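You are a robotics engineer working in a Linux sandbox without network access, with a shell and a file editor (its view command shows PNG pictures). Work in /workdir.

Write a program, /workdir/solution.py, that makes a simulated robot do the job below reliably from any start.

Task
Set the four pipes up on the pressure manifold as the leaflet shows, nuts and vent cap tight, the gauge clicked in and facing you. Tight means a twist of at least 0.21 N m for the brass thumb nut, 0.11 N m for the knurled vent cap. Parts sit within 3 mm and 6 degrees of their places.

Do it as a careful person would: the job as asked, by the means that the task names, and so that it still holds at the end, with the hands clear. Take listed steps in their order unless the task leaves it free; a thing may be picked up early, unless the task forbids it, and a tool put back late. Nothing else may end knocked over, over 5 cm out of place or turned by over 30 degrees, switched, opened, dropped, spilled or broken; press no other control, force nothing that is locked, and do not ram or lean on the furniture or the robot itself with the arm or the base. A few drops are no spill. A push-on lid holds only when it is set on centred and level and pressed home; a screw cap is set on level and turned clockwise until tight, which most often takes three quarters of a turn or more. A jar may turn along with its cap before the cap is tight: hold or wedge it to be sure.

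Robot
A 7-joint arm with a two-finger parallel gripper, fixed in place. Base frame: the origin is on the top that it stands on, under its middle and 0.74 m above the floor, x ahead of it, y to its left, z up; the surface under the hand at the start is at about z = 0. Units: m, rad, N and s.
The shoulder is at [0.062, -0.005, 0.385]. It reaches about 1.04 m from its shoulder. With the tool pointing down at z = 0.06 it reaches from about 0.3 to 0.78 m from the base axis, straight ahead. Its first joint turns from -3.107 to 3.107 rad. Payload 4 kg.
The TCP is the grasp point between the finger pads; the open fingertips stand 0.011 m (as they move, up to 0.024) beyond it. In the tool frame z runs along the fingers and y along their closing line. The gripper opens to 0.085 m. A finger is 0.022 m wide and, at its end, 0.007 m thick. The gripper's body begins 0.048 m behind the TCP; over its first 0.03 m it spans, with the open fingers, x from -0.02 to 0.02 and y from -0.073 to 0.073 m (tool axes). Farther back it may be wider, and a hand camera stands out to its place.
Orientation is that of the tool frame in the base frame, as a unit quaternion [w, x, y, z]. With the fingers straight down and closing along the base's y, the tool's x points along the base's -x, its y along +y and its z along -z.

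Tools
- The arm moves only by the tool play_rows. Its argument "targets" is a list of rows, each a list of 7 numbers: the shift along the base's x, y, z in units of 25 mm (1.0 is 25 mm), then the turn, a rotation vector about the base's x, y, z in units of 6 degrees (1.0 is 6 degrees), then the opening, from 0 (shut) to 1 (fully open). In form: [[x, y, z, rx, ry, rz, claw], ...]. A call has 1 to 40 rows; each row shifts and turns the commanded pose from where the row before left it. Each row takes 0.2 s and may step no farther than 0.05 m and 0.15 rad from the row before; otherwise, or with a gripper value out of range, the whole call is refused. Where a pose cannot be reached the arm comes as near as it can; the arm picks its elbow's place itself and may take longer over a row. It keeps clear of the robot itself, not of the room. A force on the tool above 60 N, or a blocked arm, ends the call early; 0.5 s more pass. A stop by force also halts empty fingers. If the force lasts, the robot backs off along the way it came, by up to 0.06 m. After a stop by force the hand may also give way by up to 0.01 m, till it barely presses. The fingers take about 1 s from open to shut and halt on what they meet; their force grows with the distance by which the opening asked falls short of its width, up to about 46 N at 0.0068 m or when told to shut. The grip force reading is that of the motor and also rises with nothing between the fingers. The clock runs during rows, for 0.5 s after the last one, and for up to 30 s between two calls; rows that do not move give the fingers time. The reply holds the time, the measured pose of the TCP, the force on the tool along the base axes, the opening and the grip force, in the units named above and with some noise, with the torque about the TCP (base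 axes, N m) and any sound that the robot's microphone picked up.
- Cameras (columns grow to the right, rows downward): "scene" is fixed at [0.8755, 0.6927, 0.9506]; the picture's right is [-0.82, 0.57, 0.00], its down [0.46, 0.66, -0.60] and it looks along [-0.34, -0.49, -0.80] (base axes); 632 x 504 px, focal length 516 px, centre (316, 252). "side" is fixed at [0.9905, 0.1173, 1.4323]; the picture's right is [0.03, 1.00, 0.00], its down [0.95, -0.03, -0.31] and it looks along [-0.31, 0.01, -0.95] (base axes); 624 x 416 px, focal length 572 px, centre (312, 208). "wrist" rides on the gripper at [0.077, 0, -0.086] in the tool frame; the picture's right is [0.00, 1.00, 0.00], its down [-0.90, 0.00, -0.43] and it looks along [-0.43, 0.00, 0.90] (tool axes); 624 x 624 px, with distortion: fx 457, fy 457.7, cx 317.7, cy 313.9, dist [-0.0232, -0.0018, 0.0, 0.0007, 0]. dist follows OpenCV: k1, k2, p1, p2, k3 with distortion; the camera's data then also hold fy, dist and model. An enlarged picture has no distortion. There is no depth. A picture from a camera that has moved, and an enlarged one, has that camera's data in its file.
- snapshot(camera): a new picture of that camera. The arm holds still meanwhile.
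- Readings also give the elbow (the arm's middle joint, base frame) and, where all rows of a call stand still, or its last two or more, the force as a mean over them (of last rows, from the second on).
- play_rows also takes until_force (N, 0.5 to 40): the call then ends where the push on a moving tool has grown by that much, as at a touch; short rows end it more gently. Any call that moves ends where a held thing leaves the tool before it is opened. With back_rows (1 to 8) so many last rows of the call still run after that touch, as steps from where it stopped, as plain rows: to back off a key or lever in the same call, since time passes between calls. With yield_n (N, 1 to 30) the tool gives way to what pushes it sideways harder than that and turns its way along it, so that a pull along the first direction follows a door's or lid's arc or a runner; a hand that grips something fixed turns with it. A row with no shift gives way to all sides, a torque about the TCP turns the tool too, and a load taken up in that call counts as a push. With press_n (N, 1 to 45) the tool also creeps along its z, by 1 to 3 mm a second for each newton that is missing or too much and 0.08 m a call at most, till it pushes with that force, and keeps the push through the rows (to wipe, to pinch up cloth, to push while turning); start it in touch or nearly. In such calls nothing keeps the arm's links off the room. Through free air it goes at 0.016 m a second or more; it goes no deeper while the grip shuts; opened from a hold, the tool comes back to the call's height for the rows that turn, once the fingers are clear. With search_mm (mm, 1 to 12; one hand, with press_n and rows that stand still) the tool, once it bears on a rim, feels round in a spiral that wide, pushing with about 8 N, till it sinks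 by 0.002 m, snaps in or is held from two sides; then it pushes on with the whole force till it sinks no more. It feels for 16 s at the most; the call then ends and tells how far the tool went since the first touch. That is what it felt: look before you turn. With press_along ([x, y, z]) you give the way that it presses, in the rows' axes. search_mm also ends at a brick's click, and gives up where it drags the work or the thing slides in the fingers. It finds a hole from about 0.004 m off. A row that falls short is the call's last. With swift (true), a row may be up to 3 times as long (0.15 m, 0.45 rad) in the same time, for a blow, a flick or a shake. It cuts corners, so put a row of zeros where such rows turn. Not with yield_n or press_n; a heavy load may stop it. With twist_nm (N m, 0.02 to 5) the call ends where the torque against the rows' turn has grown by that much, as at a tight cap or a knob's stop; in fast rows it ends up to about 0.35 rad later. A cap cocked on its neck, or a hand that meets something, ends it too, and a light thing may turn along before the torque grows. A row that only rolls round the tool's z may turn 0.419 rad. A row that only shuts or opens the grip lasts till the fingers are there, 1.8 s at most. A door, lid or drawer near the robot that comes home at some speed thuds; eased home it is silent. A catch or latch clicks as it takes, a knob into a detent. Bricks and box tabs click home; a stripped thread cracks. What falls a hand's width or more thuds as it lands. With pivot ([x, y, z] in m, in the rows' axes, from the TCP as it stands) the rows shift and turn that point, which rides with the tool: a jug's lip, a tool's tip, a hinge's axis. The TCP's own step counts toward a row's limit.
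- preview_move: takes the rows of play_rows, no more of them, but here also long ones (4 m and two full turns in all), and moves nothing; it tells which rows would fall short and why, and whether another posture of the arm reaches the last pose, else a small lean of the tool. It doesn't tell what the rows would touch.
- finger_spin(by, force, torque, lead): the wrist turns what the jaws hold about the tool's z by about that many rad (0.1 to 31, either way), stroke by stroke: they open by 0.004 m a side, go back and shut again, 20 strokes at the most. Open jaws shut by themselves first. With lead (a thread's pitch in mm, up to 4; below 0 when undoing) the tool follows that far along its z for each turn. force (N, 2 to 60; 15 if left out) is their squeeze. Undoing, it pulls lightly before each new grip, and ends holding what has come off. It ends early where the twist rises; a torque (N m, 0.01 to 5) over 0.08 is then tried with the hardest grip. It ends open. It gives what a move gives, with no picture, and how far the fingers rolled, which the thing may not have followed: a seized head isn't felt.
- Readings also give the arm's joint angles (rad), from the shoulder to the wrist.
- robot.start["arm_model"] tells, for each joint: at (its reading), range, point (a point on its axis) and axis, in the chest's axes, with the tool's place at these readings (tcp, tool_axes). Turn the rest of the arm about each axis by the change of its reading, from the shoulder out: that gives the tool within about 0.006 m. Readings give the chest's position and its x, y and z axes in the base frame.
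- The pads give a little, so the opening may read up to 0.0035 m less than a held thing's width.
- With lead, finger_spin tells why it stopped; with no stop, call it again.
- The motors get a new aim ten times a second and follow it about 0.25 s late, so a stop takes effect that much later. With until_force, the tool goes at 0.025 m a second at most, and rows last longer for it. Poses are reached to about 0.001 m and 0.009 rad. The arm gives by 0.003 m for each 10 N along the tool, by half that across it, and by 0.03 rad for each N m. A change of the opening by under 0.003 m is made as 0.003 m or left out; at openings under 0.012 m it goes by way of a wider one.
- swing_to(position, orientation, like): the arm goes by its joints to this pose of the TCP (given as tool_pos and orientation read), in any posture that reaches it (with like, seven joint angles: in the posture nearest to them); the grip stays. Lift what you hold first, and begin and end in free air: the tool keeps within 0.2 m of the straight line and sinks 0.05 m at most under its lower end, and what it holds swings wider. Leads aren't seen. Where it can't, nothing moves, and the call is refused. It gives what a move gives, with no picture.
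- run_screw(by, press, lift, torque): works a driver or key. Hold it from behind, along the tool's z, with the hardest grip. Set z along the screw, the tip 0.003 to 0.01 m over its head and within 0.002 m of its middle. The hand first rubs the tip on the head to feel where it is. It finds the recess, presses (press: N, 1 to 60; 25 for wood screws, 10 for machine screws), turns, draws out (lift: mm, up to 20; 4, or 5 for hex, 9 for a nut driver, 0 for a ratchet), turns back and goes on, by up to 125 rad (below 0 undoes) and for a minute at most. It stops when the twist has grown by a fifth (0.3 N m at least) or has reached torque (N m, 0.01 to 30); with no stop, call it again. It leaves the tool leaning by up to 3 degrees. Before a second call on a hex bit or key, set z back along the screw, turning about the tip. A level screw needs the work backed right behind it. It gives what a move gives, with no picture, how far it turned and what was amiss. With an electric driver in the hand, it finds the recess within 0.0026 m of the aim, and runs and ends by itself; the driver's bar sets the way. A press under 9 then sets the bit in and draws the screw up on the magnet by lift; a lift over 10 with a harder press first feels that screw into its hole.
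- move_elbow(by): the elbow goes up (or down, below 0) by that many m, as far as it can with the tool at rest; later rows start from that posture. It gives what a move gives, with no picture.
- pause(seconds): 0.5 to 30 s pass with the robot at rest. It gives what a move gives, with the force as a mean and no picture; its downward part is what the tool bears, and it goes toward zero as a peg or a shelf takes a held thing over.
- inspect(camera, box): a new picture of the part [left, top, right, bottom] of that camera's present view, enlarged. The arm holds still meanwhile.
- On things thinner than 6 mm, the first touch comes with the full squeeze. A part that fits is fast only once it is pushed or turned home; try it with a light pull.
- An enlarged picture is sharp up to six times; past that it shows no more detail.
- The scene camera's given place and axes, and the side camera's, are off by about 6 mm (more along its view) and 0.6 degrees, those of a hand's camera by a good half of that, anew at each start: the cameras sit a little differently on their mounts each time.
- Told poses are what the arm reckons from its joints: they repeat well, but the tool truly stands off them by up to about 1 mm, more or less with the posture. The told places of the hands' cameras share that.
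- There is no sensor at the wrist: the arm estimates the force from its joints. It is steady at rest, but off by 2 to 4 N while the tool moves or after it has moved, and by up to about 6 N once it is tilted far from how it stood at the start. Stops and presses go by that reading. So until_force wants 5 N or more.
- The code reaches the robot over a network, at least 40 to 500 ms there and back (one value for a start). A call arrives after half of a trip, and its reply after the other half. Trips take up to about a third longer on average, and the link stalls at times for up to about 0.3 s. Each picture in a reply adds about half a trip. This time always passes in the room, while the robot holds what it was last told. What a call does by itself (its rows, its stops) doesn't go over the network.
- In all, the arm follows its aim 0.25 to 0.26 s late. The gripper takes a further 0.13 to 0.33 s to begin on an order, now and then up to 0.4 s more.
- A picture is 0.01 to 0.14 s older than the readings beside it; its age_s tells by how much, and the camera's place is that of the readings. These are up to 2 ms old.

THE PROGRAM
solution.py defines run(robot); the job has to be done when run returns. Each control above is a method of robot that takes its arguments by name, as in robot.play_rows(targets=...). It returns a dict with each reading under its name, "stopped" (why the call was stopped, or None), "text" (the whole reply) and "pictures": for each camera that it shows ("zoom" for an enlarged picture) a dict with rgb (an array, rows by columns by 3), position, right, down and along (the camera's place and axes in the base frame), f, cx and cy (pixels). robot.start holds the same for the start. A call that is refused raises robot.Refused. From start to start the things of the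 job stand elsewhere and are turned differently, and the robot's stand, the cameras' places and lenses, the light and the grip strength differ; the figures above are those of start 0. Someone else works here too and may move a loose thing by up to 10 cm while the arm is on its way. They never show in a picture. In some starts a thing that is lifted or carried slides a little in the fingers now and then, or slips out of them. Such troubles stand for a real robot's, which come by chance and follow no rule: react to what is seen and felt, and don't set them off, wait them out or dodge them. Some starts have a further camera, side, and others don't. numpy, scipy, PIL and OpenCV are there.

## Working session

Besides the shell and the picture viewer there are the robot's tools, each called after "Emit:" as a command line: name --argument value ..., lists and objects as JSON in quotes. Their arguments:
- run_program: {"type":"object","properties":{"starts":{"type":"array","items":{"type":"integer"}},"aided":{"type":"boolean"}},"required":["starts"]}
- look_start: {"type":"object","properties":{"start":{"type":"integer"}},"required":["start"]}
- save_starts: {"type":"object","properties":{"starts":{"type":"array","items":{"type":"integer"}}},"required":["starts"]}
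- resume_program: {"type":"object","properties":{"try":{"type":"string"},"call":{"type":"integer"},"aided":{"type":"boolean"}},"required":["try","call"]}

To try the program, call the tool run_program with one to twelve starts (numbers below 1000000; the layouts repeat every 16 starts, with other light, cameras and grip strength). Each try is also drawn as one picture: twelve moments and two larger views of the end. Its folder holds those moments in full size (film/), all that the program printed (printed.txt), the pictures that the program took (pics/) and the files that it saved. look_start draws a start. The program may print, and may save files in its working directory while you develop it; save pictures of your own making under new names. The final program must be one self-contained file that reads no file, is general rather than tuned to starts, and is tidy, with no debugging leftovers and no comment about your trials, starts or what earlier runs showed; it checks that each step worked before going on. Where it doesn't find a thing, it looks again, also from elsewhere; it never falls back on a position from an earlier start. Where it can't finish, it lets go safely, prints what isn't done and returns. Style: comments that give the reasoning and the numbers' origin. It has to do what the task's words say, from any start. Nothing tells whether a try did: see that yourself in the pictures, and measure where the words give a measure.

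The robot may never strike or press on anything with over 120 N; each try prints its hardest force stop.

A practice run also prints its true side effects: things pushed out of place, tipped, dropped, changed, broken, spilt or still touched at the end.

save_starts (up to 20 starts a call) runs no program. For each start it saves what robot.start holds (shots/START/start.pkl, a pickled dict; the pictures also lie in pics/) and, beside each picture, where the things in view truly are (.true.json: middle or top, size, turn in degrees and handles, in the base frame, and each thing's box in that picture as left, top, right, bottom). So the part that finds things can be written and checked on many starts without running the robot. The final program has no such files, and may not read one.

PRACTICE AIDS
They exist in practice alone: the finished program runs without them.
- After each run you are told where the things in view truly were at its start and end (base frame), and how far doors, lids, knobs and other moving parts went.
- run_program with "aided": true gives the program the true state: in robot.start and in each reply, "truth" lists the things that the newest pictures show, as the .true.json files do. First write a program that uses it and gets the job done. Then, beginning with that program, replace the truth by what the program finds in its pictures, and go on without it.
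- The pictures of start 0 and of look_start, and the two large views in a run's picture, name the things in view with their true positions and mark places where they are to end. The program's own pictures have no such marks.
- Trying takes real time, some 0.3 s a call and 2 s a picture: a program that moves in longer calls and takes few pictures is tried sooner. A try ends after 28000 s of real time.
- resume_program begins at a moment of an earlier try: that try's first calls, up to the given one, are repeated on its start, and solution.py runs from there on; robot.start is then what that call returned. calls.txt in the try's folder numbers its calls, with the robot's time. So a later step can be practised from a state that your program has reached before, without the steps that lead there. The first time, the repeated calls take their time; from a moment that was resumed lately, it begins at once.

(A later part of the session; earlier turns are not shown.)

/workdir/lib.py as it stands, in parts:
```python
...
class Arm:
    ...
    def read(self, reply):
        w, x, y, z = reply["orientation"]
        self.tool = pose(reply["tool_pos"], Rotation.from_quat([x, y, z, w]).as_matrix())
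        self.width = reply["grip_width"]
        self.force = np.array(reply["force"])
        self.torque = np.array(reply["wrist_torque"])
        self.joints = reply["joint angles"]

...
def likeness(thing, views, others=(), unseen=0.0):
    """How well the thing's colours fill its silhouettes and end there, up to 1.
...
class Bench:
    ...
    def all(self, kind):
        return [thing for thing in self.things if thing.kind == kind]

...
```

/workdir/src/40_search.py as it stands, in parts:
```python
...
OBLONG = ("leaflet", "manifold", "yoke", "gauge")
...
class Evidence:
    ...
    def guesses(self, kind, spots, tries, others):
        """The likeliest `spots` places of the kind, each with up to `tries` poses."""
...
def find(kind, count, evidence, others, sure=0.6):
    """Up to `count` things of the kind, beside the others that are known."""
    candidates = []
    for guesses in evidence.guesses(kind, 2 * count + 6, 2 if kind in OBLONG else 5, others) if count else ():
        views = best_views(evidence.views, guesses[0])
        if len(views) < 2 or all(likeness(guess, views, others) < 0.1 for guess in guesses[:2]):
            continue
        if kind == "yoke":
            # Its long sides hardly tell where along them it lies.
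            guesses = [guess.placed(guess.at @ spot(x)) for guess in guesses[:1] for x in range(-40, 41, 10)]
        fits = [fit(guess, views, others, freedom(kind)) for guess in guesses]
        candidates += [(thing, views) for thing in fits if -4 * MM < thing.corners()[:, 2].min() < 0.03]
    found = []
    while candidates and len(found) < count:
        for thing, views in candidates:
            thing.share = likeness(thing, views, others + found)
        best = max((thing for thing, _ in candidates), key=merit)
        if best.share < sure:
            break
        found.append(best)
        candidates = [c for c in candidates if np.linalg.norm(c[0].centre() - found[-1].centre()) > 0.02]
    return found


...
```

```bash
cd /workdir; cat build.py dev/log.py dev/t_all.py dev/see.py dev/moves.py dev/resurvey.py dev/viz.py
```

```text
import sys,glob,pickle
import numpy as np
# build.py [dev tail [RUN CALL]]: src/*.py -> lib.py and solution.py (+ dev/log.py + tail; with RUN CALL the logged state is embedded)
parts=[open(f).read().rstrip()+'\n' for f in sorted(glob.glob('/workdir/src/*.py'))]
text='\n\n'.join(parts)
open('/workdir/lib.py','w').write(text)
def plain(x):
    if isinstance(x,np.ndarray): return x.tolist()
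    if isinstance(x,dict): return {k:plain(v) for k,v in x.items()}
    if isinstance(x,(list,tuple)): return [plain(v) for v in x]
    return x.item() if isinstance(x,np.generic) else x
if len(sys.argv)>1:
    text+='\n\n'+open('/workdir/dev/log.py').read()
    if len(sys.argv)>2:
        st=pickle.load(open('/workdir/runs/%s/log.pkl'%sys.argv[2],'rb'))['states'][int(sys.argv[3])]
        text+='\nRESUME=(%s,%r)\n'%(sys.argv[3],plain(st))
    else: text+='\nRESUME=None\n'
    text+='\n\n'+open(sys.argv[1]).read()
open('/workdir/solution.py','w').write(text)
# ---- dev logging ----
import pickle,time
LOG=[]; MOVES=[]; CALLS=[0]
import resource; T0=time.time()
def P(*a): print('[%d %.0fs]'%(CALLS[0],CLOCK[0]),*a,flush=True)
CLOCK=[0]; TRUTH={}
def mm(v,d=1): return np.round(np.asarray(v)*1e3,d).tolist()
def dg(v,d=1): return np.round(np.degrees(v),d).tolist()
def instrument(b,first=0):
    CALLS[0]=first
    call=b.arm.call
    def call2(name,**k):
        r=call(name,**k); CALLS[0]+=1; CLOCK[0]=r.get('clock',CLOCK[0])
        MOVES.append((CALLS[0],name,b.arm.tool,b.arm.width,b.arm.force,b.arm.torque,b.arm.joints,{x:y for x,y in k.items() if x!='targets'},len(k.get('targets',[]))))
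        if r.get('truth'): TRUTH['now']=r['truth']; watch(b,r['truth'])
        if r.get('stopped') and not (QUIET[0] and 'torque grew' in r['stopped']): P('  STOP',r['stopped'].replace('stopped in ','').replace('the force on the tool changed by as much as was asked','force').replace('the torque grew by the amount asked','twist').split(';')[0][:90],'F',np.round(b.arm.force,1).tolist())
        snd=r.get('sound') or r.get('sounds') or r.get('heard')
        if snd: P('  SOUND',[(k,v) for k,v in r.items() if v is snd]); b.arm.heard+='' if r.get('heard') else str(snd)
        return r
    b.arm.call=call2
    snap=b.snap
    def snap2(*a,**k):
        v=snap(*a,**k); LOG.append(dict(call=CALLS[0],tool=v.tool,w=v.width,white=v.white,q=b.arm.joints,corr=b.correction,state=state(b))); return v
    b.snap=snap2
def state(b): return dict(things=[(t.kind,t.at,t.seated) for t in b.things],held=b.held and (b.held.kind,b.held.at),corr=b.correction,table=b.table is not None and cv2.convexHull(np.float32(b.table))[:,0],white=b.whole.white,opening=b.arm.opening,aim=b.arm.aim)
STATES={}
def checkpoint(b,name):
    STATES[CALLS[0]]=state(b); P('==',name,'(real %.0f cpu %.0f rss %d)'%(time.time()-T0,time.process_time(),resource.getrusage(0).ru_maxrss/1024))
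def restore(b,st):
    b.things=[]
    for k,a,s in st['things']: t=Thing(k,np.array(a)); t.seated=s; b.things.append(t)
    b.held=st['held'] and Thing(st['held'][0],np.array(st['held'][1])); b.correction=np.array(st['corr']); b.table=np.array(st['table']); b.whole.white=np.float32(st['white']); b.arm.opening=st['opening']; b.arm.aim=np.array(st['aim'])
def save(): pickle.dump(dict(log=LOG,states=STATES,moves=MOVES),open('log.pkl','wb'))
def err(t):
    tt=[x for x in TRUTH.get('now') or [] if t.kind.split()[0] in x['name']]
    if not tt: return ''
    x=min(tt,key=lambda x:np.linalg.norm(x['centre']-t.centre())); return 'err %s tilt %s'%(mm(t.centre()-x['centre']),x.get('tilt'))
def wrap_method(cls,name,after):
    f=getattr(cls,name)
    def g(self,*a,**k):
        r=f(self,*a,**k); after(self,r,*a); return r
    setattr(cls,name,g)
_fit=fit; LASTFIT=[None]
def fit(*a,**k):
    r=_fit(*a,**k); LASTFIT[0]=r; return r
wrap_method(Bench,'examine',lambda b,r,t,*a:P('examined',t.kind,mm(t.centre()),'tilt',dg(tilt_of(t.at)),err(t)))
wrap_method(Bench,'find_near',lambda b,r,t:P('FIND NEAR',r,t.kind,mm(t.centre()),'tilt',dg(tilt_of(t.at)),err(t)))
wrap_method(Bench,'seek',lambda b,t,*a:P('SOUGHT',t.kind,mm(t.centre()),'tilt',dg(tilt_of(t.at)),err(t)))
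wrap_method(Job,'review',lambda b,r:P('reviewed; undone',[s.name for s in b.undone() if s.part]))
_measure=Bench.measure
def measure(b,t,*a):
    r=_measure(b,t,*a)
    if not r: P('  NOT THERE',t.kind,mm(t.centre()),err(t))
    return r
Bench.measure=measure
WATCH={}
def watch(b,r):
    # reports loose things whose true place jumps while they are not in the hand
    for x in r:
        k=x['name']; c=np.array(x['centre']); old=WATCH.setdefault(k,[])
        if not any(np.linalg.norm(c-o)<0.006 for o in old):
            if SURVEYED[0] and np.linalg.norm(c-b.arm.tool[:3,3])>0.06 and not (b.held and b.held.kind.split()[0] in k): P('  TRUTH new place',k,mm(c,0),'tilt',x.get('tilt'))
            old.append(c)
SURVEYED=[False]
_lih=Hands.look_in_hand
def lih(self):
    a=self.held.placed(self.held.at); _lih(self); h=self.held
    P('  in hand',h.kind,'w',mm(self.arm.width),'moved',mm(h.centre()-a.centre()),dg(turn_of(h.at[:3,:3]@a.at[:3,:3].T)),'sup %.2f'%h.support)
Hands.look_in_hand=lih
_track=Bench.track
def track(self,t,v):
    a=t.at; r=_track(self,t,v)
    if t.kind=='manifold' or np.abs(t.at-a).max()>0.002: P('  track',t.kind,mm((t.at-a)[:2,3]),dg(wrap(heading(t.at[:3,0])-heading(a[:3,0])),2),'sup %.2f'%r)
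    return r
Bench.track=track
_plan=plan
def plan(t,*a):
    r=_plan(t,*a)
    P('  plan',t.kind,r and 'lean %.0f gap %.1f > lean %.0f %s'%(180-dg(tilt_of(r[0].tool)),(r[0].opening-width_of(t.kind))*500,180-dg(tilt_of(r[1].tool)),'goal' if r[2] else 'station %s tilt %.0f'%(mm(r[1].at[:3,3],0),dg(tilt_of(r[1].at))))); return r
def begin(robot):
    if RESUME:
        st=dict(robot.pause(seconds=0.5)); st['pictures']=robot.snapshot(camera='wrist')['pictures']; robot.start=st
    b=Job(robot); instrument(b,RESUME[0]+2 if RESUME else 0)
    if RESUME: restore(b,RESUME[1])
    return b
Job.stroked=lambda b,gone,stopped: P('   stroke %.2f'%gone,'STOP' if stopped else '','T',np.round(b.arm.torque,2).tolist(),'F',np.round(b.arm.force,1).tolist(),'w',mm(b.arm.width)) if stopped or VERBOSE[0] else None
VERBOSE=[False]; QUIET=[False]
_confirm=Job.confirm
def confirm(b,part,place):
    try: _confirm(b,part,place)
    finally:
        s=LASTFIT[0]; a,o,t=b.offset(s,place); P('  confirm',part.kind,'aside',mm(a),'over',mm(o),'turned',dg(t),'sup %.2f'%s.support,err(s))
Job.confirm=confirm
ORDER=list(PIPES)
_assemble=Job.assemble
def assemble(b,step):
    _assemble(b,step); step.part.seated=True; checkpoint(b,step.name)
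Job.assemble=assemble
_recover=Job.recover
def recover(b):
    P('RECOVER held',b.held and b.held.kind,'w',mm(b.arm.width),'tool',mm(b.arm.tool[:3,3],0)); _recover(b)
Job.recover=recover
def prepare(b):
    if not RESUME:
        b.prepare(); P('found',len(b.things),[s.kind for s in b.steps[4:8]]==ORDER,'manifold z',mm(b.one('manifold').at[2,3]))
        for t in b.things:
            if 'tray' in t.kind or t.kind=='manifold':
                o=[c for k,v in WATCH.items() if t.kind.split()[-1] in k for c in v]
                if o: P('  ',t.kind,'off',mm(min(np.linalg.norm((c-t.centre())[:2]) for c in o)),'sup %.2f'%getattr(t,'support',0))
        checkpoint(b,'survey')
    else:
        b.steps=leaflet_steps(ORDER)
        for s in b.steps:
            for t in b.all(s.kind):
                if t.seated and b.offset(t,s.place)[0]<0.01: s.part=t; s.fastened=True
    SURVEYED[0]=True
def verdict(b):
    T=TRUTH.get('now') or []; m=[x for x in T if 'manifold' in x['name']]
    if not m: return
    M=b.one('manifold').at.copy(); M[:2,3]=m[0]['centre'][:2]; M[2,3]=0; out=[]
    for s in b.steps:
        g=apply(M@s.place,Thing(s.kind,np.eye(4)).middle); tt=[x for x in T if s.kind.split()[0] in x['name'] and np.linalg.norm(x['centre']-g)<0.02]
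        if tt: d=tt[0]['centre']-g; out.append('%s %.1f/%.1f/%s'%(s.kind[:3],1e3*np.hypot(*d[:2]),1e3*d[2],tt[0].get('tilt')))
    P('TRUE aside/over/tilt',' '.join(out))
Job.note=lambda b,what,v: P('  ',what,mm(v),'sup %.2f'%LASTFIT[0].support)
def phantoms(b):
    for name,kind,place in steps(ORDER)[:15]:
        t=Thing(kind,b.goal(place)); t.seated=True; b.things.append(t)
def Z(b,tool): return 'dz %.1f dxy %s F %s T %s w %.1f'%((b.arm.tool[2,3]-tool[2,3])*1e3,mm((b.arm.tool-tool)[:2,3]),np.round(b.arm.force,1).tolist(),np.round(b.arm.torque,2).tolist(),b.arm.width*1e3)
def strip(b,step,levels):
    arm=b.arm; part,place=step.part,step.place; op=width_of(part.kind)+0.009; out=[]
    tools=stroke(part.placed(b.goal(place)),b.without(part),op); tools=b.come_over(part,place,tools,op)
    arm.line(raised(tools[0],0.022)); arm.line(tools[0],0.004,until_force=BUMP)
    for level in levels:
        THREADS[part.kind]=Thread(THREADS[part.kind].pitch,level); arm.heard=''
        t=b.wring(part,tools[:21],op,1); out.append('%s:%s%s'%(level,t and round(t,2),arm.heard))
        if arm.heard or t is None: break
    arm.line(raised(arm.aim,0.04),0.008); P('STRIP',part.kind,' '.join(out))
STRIP=True
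def run(robot):
    b=begin(robot)
    try:
        prepare(b); b.work(); verdict(b); P('DONE')
        if STRIP:
            QUIET[0]=True; Job.stroked=lambda *a:None
            strip(b,b.steps[15],(0.3,0.4,0.55,0.75,1.0)); strip(b,b.steps[13],(0.45,0.6,0.8,1.1))
    except Trouble as e: P('GIVING UP',e)
    finally: save()
    b.withdraw()
# see.py RUN cols width call...  : logged pictures with the outlines known at the time
import sys; sys.path[:0]=['/workdir','/workdir/dev']
from viz import *
run=sys.argv[1]; L,S=logged(run); ims=[]
for c in sys.argv[4:]:
    c=min(L,key=lambda k:abs(k-int(c))); v,K,h=view_of(run,L[c]); K=[t for t in K if t.kind!='leaflet']+([h] if h else [])
    im=draw(v,[t for t in K if v.sees(t.corners()).any()],K); cv2.putText(im,str(c),(8,28),0,0.9,(0,255,255),2); ims.append(im)
mont(ims,'/workdir/dbg/a.png',int(sys.argv[2]),int(sys.argv[3]))
import sys; sys.path[:0]=['/workdir','/workdir/dev']
from viz import *
D=pickle.load(open('/workdir/runs/%s/log.pkl'%sys.argv[1],'rb'))
for m in D['moves']:
    if int(sys.argv[2])<=m[0]<=int(sys.argv[3]) and m[1]!='inspect':
        p=to_polar(m[2]); print(m[0],m[1][:7],np.round(m[2][:3,3]*1e3,1).tolist(),'lean %.2f %.2f roll %.2f'%tuple(p[3:]),'w %.1f'%(m[3]*1e3),'F',np.round(m[4],1).tolist(),'q' ,np.round(m[6],2).tolist() if len(sys.argv)>4 else '',*m[7].values(),'n',m[8])
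# offline: the survey's finding on a run's pictures. resurvey.py RUN... [kinds=a,b]
import sys,time,re,resource; sys.path[:0]=['/workdir','/workdir/dev']
from viz import *
import lib
def sweep_views(run):
    L,S=logged(run); c=min(S); K=things_of(S[c]); corr=S[c]['corr']
    ls=[l for k,l in L.items() if k<c]
    sw=[l for l in ls if abs(l['tool'][2,3]-SURVEY_HEIGHT)<0.02 or l['tool'][2,3]>0.37]
    V=[view_of(run,l)[0] for l in ls[:26]]
    for v in V: v.mount(corr,0.014); v.hide(apply(K[1].at,K[1].solids[0].corners()),0.01*v.f)
    return V,K,corr
if __name__=='__main__':
    for run in sys.argv[1:]:
        V,K,corr=sweep_views(run); known=K[:2]; E=Bench.evidence(V); out=''; t0=time.time()
        for kind,n in PARTS.items():
            f=find(kind,n,E,known,0.5); known=known+f
            out+=' %s %s'%(kind[:3],'/'.join('%.2f'%x.share for x in f)+'!'*(n-len(f)))
        print(run,out,'%.0fs'%(time.time()-t0),flush=True)
import sys; sys.path[:0]=['/workdir','/workdir/dev']
from lib import *
from mont import mont
def draw(view,things,others=(),scale=1,crop=None):
    im=cv2.resize(view.rgb[:,:,::-1],None,fx=scale,fy=scale,interpolation=cv2.INTER_CUBIC)
    for t in things:
        try: p,px,n,w,c=outline_in(view,t,[o for o in others if o is not t])
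        except Exception as e: continue
        for u in px: cv2.circle(im,tuple(np.round(((u+0.5)*scale-0.5)*16).astype(int)),12,(255,0,255),-1,cv2.LINE_AA,4)
    if crop is not None:
        u=(view.project(crop[0][None])[0]*scale).astype(int); r=int(crop[1]*view.f/apply(view.back,crop[0])[2]*scale)
        im=np.pad(im,((2*r,2*r),(2*r,2*r),(0,0))); u=np.clip(u,-r,im.shape[0]-3*r)
        im=im[u[1]+r:u[1]+3*r,u[0]+r:u[0]+3*r]
    return im
def warp(v,img,o,ex,ey,shape):
    lens=np.array([[v.f,0,v.centre[0]],[0,v.f,v.centre[1]],[0,0,1]])@v.back[:3]
    G=np.r_[np.c_[ex,ey,o],[[0,0,1]]]
    return cv2.warpPerspective(img,lens@G,shape,flags=cv2.INTER_LINEAR|cv2.WARP_INVERSE_MAP)
def ortho(V,T,w,h,c=0.0005,grid=0.02):
    """mean of views on the xy plane of T, centred; x right, y up"""
    sh=(int(w/c),int(h/c)); o=apply(T,np.array([-w/2,h/2,0])); S=0;N=0
    for v in V:
        f=warp(v,v.free,o,T[:3,0]*c,-T[:3,1]*c,sh)[...,None]/255.; S=S+warp(v,v.rgb,o,T[:3,0]*c,-T[:3,1]*c,sh)*f; N=N+f
    im=np.ascontiguousarray(np.clip(S/(N+1e-6)*1.1,0,255)[:,:,::-1].astype(np.uint8))
    for k in range(-20,21):
        for j in range(-20,21):
            cv2.circle(im,(int(round((w/2+k*grid)/c)),int(round((h/2+j*grid)/c))),2 if k%5==0 and j%5==0 else 1,(0,0,255) if k==0 or j==0 else (0,255,0),-1)
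    return im
import pickle
def load(run):
    D=pickle.load(open('/workdir/runs/%s/log.pkl'%run,'rb')); V=[]
    for l in D['log']:
        v=View(l['pic'],l['tool'],l['w'],l['white']); v.mount(D['corr'],0.014); v.tag=l['tag']; V.append(v)
    return V,[Thing(k,a) for k,a in D['things']],D
import json,glob
from PIL import Image
def logged(run):
    D=pickle.load(open('/workdir/runs/%s/log.pkl'%run,'rb')); F=sorted(glob.glob('/workdir/runs/%s/pics/*_zoom.json'%run),key=lambda f:int(f.split('/')[-1].split('_')[0]))
    n=len(D['log']); eye=(D['log'][-1]['tool']@LENS)[:3,3]; eye0=(D['log'][0]['tool']@LENS)[:3,3]
    pos=lambda f:np.array(json.load(open(f))['position'])
    off=min(range(len(F)-n+1),key=lambda o:np.linalg.norm(pos(F[o+n-1])-eye)+np.linalg.norm(pos(F[o])-eye0))
    for l,f in zip(D['log'],F[off:]): l['file']=f[:-5]
    return {l['call']:l for l in D['log']},D['states']
def things_of(st):
    K=[]
    for k,a,s in st['things']: t=Thing(k,np.array(a)); t.seated=s; K.append(t)
    return K
def view_of(run,l):
    f=l['file']; p=json.load(open(f+'.json')); p['rgb']=np.array(Image.open(f+'.png').convert('RGB'))
    v=View(p,l['tool'],l['w'],l['white']); v.mount(l['corr'],0.014)
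    K=things_of(l['state']); h=l['state']['held']
    return v,K,h and Thing(h[0],l['tool']@h[1])
```

```bash
cd /workdir; python - <<'E'
import re
p='src/40_search.py'; s=open(p).read()
s=s.replace('''evidence.guesses(kind, 2 * count + 6, 2 if kind in OBLONG else 5, others)''','''evidence.guesses(kind, 2 * count + 6, 2 if kind in ("leaflet", "manifold", "yoke") else 5, others)''')
s=s.replace('''all(likeness(guess, views, others) < 0.1 for guess in guesses[:2])''','''all(likeness(guess, views, others) < 0.1 for guess in guesses[:5 if kind == "gauge" else 2])''')
open(p,'w').write(s)
E
python build.py; time python dev/resurvey.py 036_start13 036_start11 036_start4; ls runs | tail -15
```

```text
036_start13  yok 1.00 gau 0.96 blu 0.98 gre 0.96 bla 0.70 yel 0.95 sto 0.97/0.96/0.97/0.97 nut 0.92/0.96 gas 0.97/0.97/0.97/0.97 cap 0.99 24s
036_start11  yok 1.00 gau 0.95 blu 0.93 gre 0.96 bla 0.78 yel 0.99 sto 0.96/0.96/0.96/0.96 nut 0.96/0.95 gas 0.96/0.96/0.96/0.96 cap 0.99 22s
036_start4  yok 1.00 gau 0.93 blu 0.92 gre 0.94 bla 0.95 yel 0.91 sto 0.97/0.96/0.95/0.89 nut 0.95/0.96 gas 0.95/0.95/0.95/0.94 cap 0.98 19s
031_start0
032_start0
033_start0
034_start0
035_start0
036_start1
036_start11
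036_start13
036_start14
036_start2
036_start3
036_start4
036_start5
036_start6
036_start7
real	1m9.798s
user	1m22.506s
sys	0m1.738s
```

```bash
cd /workdir; cut -c1-170 runs/036_start4/printed.txt | head -90
```

```text
[204 237s] found 20 True manifold z 1.1
[204 237s]    manifold off 1.0 sup 0.55
[204 237s] == survey (real 352 cpu 60 rss 458)
[213 247s] examined gasket [605.7, -35.0, 22.9] tilt 0.1 err [0.7, 0.0, 0.9] tilt 0
[234 280s]   track gasket tray [-0.5, -1.0] -0.24 sup 0.78
[234 280s] examined gasket [607.3, -65.1, 18.4] tilt 26.1 err [0.3, -0.1, 1.4] tilt 26
[234 280s]   plan gasket lean 4 gap 7.0 > lean 30 goal
[247 302s]   in hand gasket w 5.1 moved [4.4, 0.2, -5.3] [0.0, 2.0, -0.0] sup 0.69
[251 312s]   in hand gasket w 5.1 moved [-0.5, 0.0, 0.1] [0.0, 0.1, -0.0] sup 0.82
[252 312s]   track manifold [0.1, -0.9] 0.03 sup 0.53
[264 330s]   track manifold [-0.5, 0.9] -0.03 sup 0.49
[270 338s]   STOP row 7: force F [-0.5, 0.3, 3.3]
[275 349s]   track manifold [-0.1, -0.1] 0.0 sup 0.52
[278 355s]   STOP row 11: force F [0.8, -0.6, 2.6]
[283 366s]   track manifold [0.3, 0.1] 0.01 sup 0.46
[285 369s]   STOP row 7: force F [0.4, 1.4, 3.7]
[287 371s]   confirm gasket aside 0.3 over 0.6 turned 0.1 sup 0.11 err [2.3, 2.1, -12.8] tilt 33
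gasket on port 1: the gasket doesn't seem to sit in its place; trying again.
[287 371s] RECOVER held None w 28.9 tool [498.0, 152.0, 98.0]
[297 382s]   track manifold [0.1, -0.3] -0.09 sup 0.49
[297 382s] examined gasket [497.1, 151.0, 37.1] tilt 33.0 err [1.1, -0.0, 1.1] tilt 33
[301 390s]   track manifold [-0.1, 0.3] 0.02 sup 0.49
[304 396s]   TRUTH new place flat gasket [490.0, 150.0, 36.0] tilt 48
[308 405s]   track manifold [0.1, -0.1] 0.04 sup 0.47
[312 411s]   confirm gasket aside 0.2 over -0.0 turned 0.2 sup 0.21 err [14.6, -3.7, -12.4] tilt 46
gasket on port 1: the gasket doesn't seem to sit in its place; trying again.
[312 411s] RECOVER held None w 29.3 tool [498.0, 153.0, 99.0]
[322 423s]   track manifold [0.0, -0.0] -0.03 sup 0.48
[322 423s] examined gasket [484.6, 157.0, 35.6] tilt 45.5 err [0.6, -0.0, 0.6] tilt 46
[322 423s]   plan gasket lean 16 gap 7.0 > lean 30 goal
gasket on port 1: the fingers missed the gasket; trying again.
[331 437s] RECOVER held None w 19.9 tool [466.0, 147.0, 58.0]
[342 450s]   track manifold [0.1, 0.1] 0.03 sup 0.50
[351 459s]   track manifold [0.5, -0.3] 0.01 sup 0.55
[351 459s] examined gasket [481.2, 159.3, 35.5] tilt 42.2 err [1.2, 0.3, 0.5] tilt 43
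[351 459s]   plan gasket lean 12 gap 7.0 > lean 30 goal
[361 474s]   in hand gasket w 5.1 moved [4.0, -0.0, -0.4] [-0.1, 2.8, 0.0] sup 0.54
[365 484s]   in hand gasket w 5.1 moved [-1.3, -0.0, 3.2] [-0.1, -1.2, 0.1] sup 0.62
[366 484s]   track manifold [-0.1, 0.2] 0.03 sup 0.58
[375 502s]   track manifold [-0.6, -0.0] -0.04 sup 0.52
[381 510s]   STOP row 10: force F [0.7, -0.3, 2.8]
[382 511s]   STOP row 3: the held thing left the tool F [1.9, 1.4, -0.5]
[386 521s]   track manifold [-0.1, 0.1] 0.03 sup 0.50
[388 524s]   STOP row 7: force F [0.7, 0.5, 3.6]
[394 536s]   track manifold [-0.3, 0.0] -0.01 sup 0.51
[399 544s]   confirm gasket aside 0.1 over -0.5 turned 0.0 sup 0.39 err [-4.0, -2.6, -13.9] tilt 47
gasket on port 1: the gasket doesn't seem to sit in its place; trying again.
[399 544s] RECOVER held None w 28.9 tool [498.0, 153.0, 98.0]
[408 554s]   track manifold [0.6, 0.2] 0.02 sup 0.51
[408 554s] examined gasket [502.3, 156.1, 36.4] tilt 48.2 err [0.3, 0.1, 0.4] tilt 48
[408 554s]   plan gasket None
gasket on port 1: there is no room to grip the gasket; trying again.
[408 554s] RECOVER held None w 85.1 tool [468.0, 176.0, 171.0]
[417 566s]   track manifold [-0.2, -0.6] -0.05 sup 0.47
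[417 566s] examined gasket [502.2, 155.5, 36.8] tilt 48.0 err [0.2, -0.5, 0.8] tilt 48
[417 566s]   plan gasket None
[417 566s] GIVING UP there is no room to grip the gasket
```

```bash
cd /workdir; python dev/moves.py 036_start4 234 313; python dev/see.py 036_start4 4 400 247 251 252 264 275 283 287 293 297 301 308 312
```

```text
235 preview [605.6, -132.0, 144.7] lean 0.25 0.06 roll -1.34 w 85.1 F [1.2, 2.6, 0.7] q  n 16
236 play_ro [593.3, -68.4, 132.5] lean -0.06 0.04 roll 1.52 w 19.9 F [0.0, 0.9, 0.5] q  n 30
237 move_el [593.3, -68.4, 132.8] lean -0.06 0.04 roll 1.52 w 19.9 F [0.6, 1.3, 1.2] q  0.3 n 0
238 play_ro [592.5, -67.7, 81.9] lean -0.07 0.04 roll 1.52 w 19.9 F [0.0, 0.0, 3.8] q  12 n 2
240 play_ro [593.6, -67.3, 72.6] lean -0.07 0.04 roll 1.52 w 19.9 F [-0.5, 1.4, 1.4] q  n 1
241 play_ro [592.7, -67.9, 72.6] lean -0.07 0.03 roll 1.52 w 19.9 F [0.2, 0.3, 2.0] q  n 2
242 play_ro [594.2, -68.2, 72.9] lean -0.07 0.04 roll 1.52 w 19.9 F [0.2, 0.6, 2.3] q  n 3
243 play_ro [594.0, -68.1, 72.9] lean -0.07 0.04 roll 1.52 w 19.9 F [0.2, 0.6, 2.2] q  n 3
244 play_ro [592.6, -68.0, 42.7] lean -0.07 0.04 roll 1.52 w 19.9 F [1.3, 0.7, 3.5] q  12 n 10
245 play_ro [592.5, -67.9, 42.7] lean -0.07 0.03 roll 1.52 w 5.1 F [1.0, 1.4, 1.2] q  n 1
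246 play_ro [593.5, -67.9, 72.2] lean -0.07 0.03 roll 1.52 w 5.1 F [1.6, 0.6, -0.1] q  n 5
248 preview [593.5, -67.9, 72.2] lean -0.07 0.03 roll 1.52 w 5.1 F [1.6, 0.6, -0.1] q  n 19
249 play_ro [488.3, 165.5, 205.2] lean -0.16 0.54 roll 0.28 w 5.1 F [1.8, -0.8, 0.3] q  n 18
250 play_ro [488.2, 165.5, 81.1] lean -0.16 0.54 roll 0.29 w 5.1 F [0.8, 0.5, 3.3] q  12 n 5
253 play_ro [489.6, 164.8, 73.1] lean -0.16 0.54 roll 0.29 w 5.1 F [1.2, 0.4, 2.5] q  n 1
254 play_ro [489.1, 165.5, 73.5] lean -0.16 0.54 roll 0.28 w 5.1 F [1.1, 0.8, 2.3] q  n 3
255 play_ro [488.4, 165.6, 72.9] lean -0.16 0.54 roll 0.28 w 5.1 F [0.3, 1.1, 1.8] q  n 3
256 play_ro [488.3, 165.5, 72.9] lean -0.16 0.54 roll 0.29 w 5.1 F [1.6, 0.6, 1.1] q  n 3
257 play_ro [488.7, 164.1, 73.0] lean -0.16 0.54 roll 0.29 w 5.1 F [1.7, 2.2, 1.8] q  n 3
258 play_ro [489.1, 164.3, 68.5] lean -0.16 0.54 roll 0.28 w 5.1 F [1.1, -0.3, 1.6] q  n 1
259 play_ro [489.4, 164.5, 68.9] lean -0.16 0.54 roll 0.28 w 19.9 F [1.9, 0.2, 2.0] q  n 1
260 play_ro [488.7, 164.5, 108.9] lean -0.16 0.54 roll 0.28 w 19.9 F [2.5, 1.5, -0.9] q  n 6
261 preview [488.7, 164.5, 108.9] lean -0.16 0.54 roll 0.28 w 19.9 F [2.5, 1.5, -0.9] q  n 10
262 play_ro [498.1, 152.4, 204.5] lean 0.00 0.00 roll 0.37 w 28.9 F [-1.2, -0.1, 0.9] q  n 9
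263 play_ro [498.5, 152.6, 88.1] lean -0.00 -0.00 roll 0.37 w 28.9 F [-0.1, 1.8, 1.7] q  12 n 4
265 play_ro [498.5, 153.7, 68.9] lean -0.00 -0.00 roll 0.37 w 28.9 F [-0.4, 2.2, 1.9] q  n 1
266 play_ro [498.5, 153.6, 70.0] lean -0.00 -0.00 roll 0.36 w 28.9 F [1.5, 0.5, -0.3] q  n 3
267 play_ro [497.7, 152.5, 68.5] lean 0.00 0.00 roll 0.36 w 28.9 F [1.0, 1.8, -0.3] q  n 3
268 play_ro [498.5, 153.6, 69.7] lean 0.00 0.00 roll 0.37 w 28.9 F [1.3, 1.0, 1.7] q  n 3
269 play_ro [498.0, 153.8, 69.5] lean -0.00 -0.00 roll 0.36 w 28.9 F [0.6, 0.0, 0.5] q  n 3
270 play_ro [498.3, 154.4, 65.1] lean -0.00 -0.00 roll 0.36 w 29.3 F [-0.5, 0.3, 3.3] q  12 n 12
271 play_ro [497.9, 152.8, 97.8] lean 0.00 0.00 roll 0.36 w 28.9 F [1.3, 0.1, 0.5] q  n 5
272 preview [497.9, 152.8, 97.8] lean 0.00 0.00 roll 0.36 w 28.9 F [1.3, 0.1, 0.5] q  n 19
273 play_ro [497.5, 152.6, 203.2] lean 0.00 0.00 roll -1.22 w 28.9 F [1.2, 1.1, 1.5] q  n 18
274 play_ro [498.5, 153.3, 88.8] lean 0.00 -0.00 roll -1.21 w 28.9 F [-0.2, 0.4, 2.3] q  12 n 4
276 play_ro [499.0, 153.4, 69.6] lean 0.00 -0.00 roll -1.21 w 28.9 F [-0.9, 1.1, 0.2] q  n 1
277 play_ro [498.1, 153.6, 69.2] lean 0.00 -0.00 roll -1.21 w 28.9 F [-0.4, 0.4, -0.1] q  n 3
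278 play_ro [498.1, 153.6, 55.5] lean -0.00 0.00 roll -1.21 w 29.3 F [0.8, -0.6, 2.6] q  12 n 11
279 play_ro [497.5, 152.8, 97.7] lean -0.00 -0.00 roll -1.20 w 28.9 F [0.0, 0.7, -1.6] q  n 6
280 preview [497.5, 152.8, 97.7] lean -0.00 -0.00 roll -1.20 w 28.9 F [0.0, 0.7, -1.6] q  n 19
281 play_ro [497.7, 152.9, 203.1] lean 0.00 -0.00 roll 0.37 w 28.9 F [0.6, 2.0, 1.9] q  n 18
282 play_ro [498.4, 153.0, 88.2] lean 0.00 -0.00 roll 0.37 w 28.9 F [0.8, 0.5, 2.3] q  12 n 4
284 play_ro [497.9, 153.6, 68.9] lean 0.00 0.00 roll 0.36 w 28.9 F [0.3, 0.0, 2.2] q  n 1
285 play_ro [498.8, 154.2, 65.1] lean 0.00 -0.00 roll 0.36 w 29.3 F [0.4, 1.4, 3.7] q  12 n 12
286 play_ro [497.9, 152.4, 98.1] lean 0.00 -0.00 roll 0.36 w 28.9 F [1.3, -0.3, -0.9] q  n 5
288 play_ro [497.8, 152.4, 137.6] lean 0.00 -0.00 roll 0.36 w 28.9 F [0.8, 1.9, -1.0] q  40 n 5
289 preview [497.8, 152.4, 137.6] lean 0.00 -0.00 roll 0.36 w 28.9 F [0.8, 1.9, -1.0] q  n 7
290 play_ro [525.3, 168.9, 210.8] lean -0.00 0.01 roll 0.18 w 85.1 F [0.0, 0.2, 0.3] q  n 6
291 play_ro [525.6, 169.3, 173.5] lean 0.00 0.01 roll 0.18 w 85.1 F [0.7, 1.7, 2.1] q  12 n 2
294 preview [525.6, 169.3, 173.5] lean 0.00 0.01 roll 0.18 w 85.1 F [0.7, 1.7, 2.1] q  n 17
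295 play_ro [520.5, 88.2, 159.1] lean 0.33 -0.09 roll -0.86 w 85.1 F [0.9, 3.1, 1.7] q  n 16
298 preview [520.5, 88.2, 159.1] lean 0.33 -0.09 roll -0.86 w 85.1 F [0.9, 3.1, 1.7] q  n 9
299 play_ro [497.9, 153.8, 178.3] lean 0.00 -0.00 roll -1.21 w 29.3 F [1.0, 0.3, 1.2] q  n 8
300 play_ro [497.8, 152.5, 89.0] lean 0.00 0.00 roll -1.21 w 29.3 F [-0.3, 0.8, 0.8] q  12 n 4
302 play_ro [498.4, 153.1, 69.4] lean 0.00 0.00 roll -1.21 w 29.3 F [0.5, 1.1, 2.3] q  n 1
303 play_ro [498.7, 152.3, 52.5] lean 0.00 0.00 roll -1.21 w 30.0 F [-2.1, 2.3, 11.6] q  12 n 11
304 play_ro [498.7, 153.1, 99.1] lean 0.00 -0.00 roll -1.21 w 29.3 F [0.2, 1.2, -2.3] q  n 7
305 preview [498.7, 153.1, 99.1] lean 0.00 -0.00 roll -1.21 w 29.3 F [0.2, 1.2, -2.3] q  n 19
306 play_ro [498.6, 152.9, 204.0] lean 0.00 0.00 roll 0.36 w 29.3 F [1.4, 1.9, 1.4] q  n 18
307 play_ro [497.7, 153.6, 88.1] lean -0.00 -0.00 roll 0.36 w 29.3 F [1.5, 0.5, 2.1] q  12 n 4
309 play_ro [498.2, 152.9, 69.5] lean -0.00 -0.00 roll 0.37 w 29.3 F [1.5, 1.6, 0.5] q  n 1
310 play_ro [497.4, 154.3, 49.3] lean 0.00 0.00 roll 0.37 w 30.0 F [-2.0, 4.3, 7.0] q  12 n 11
311 play_ro [498.3, 152.8, 99.0] lean -0.00 -0.00 roll 0.37 w 29.3 F [-0.6, 1.3, -1.2] q  n 7
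313 play_ro [497.7, 152.9, 139.0] lean -0.00 -0.00 roll 0.37 w 29.3 F [-0.2, 1.0, -0.6] q  40 n 6
```

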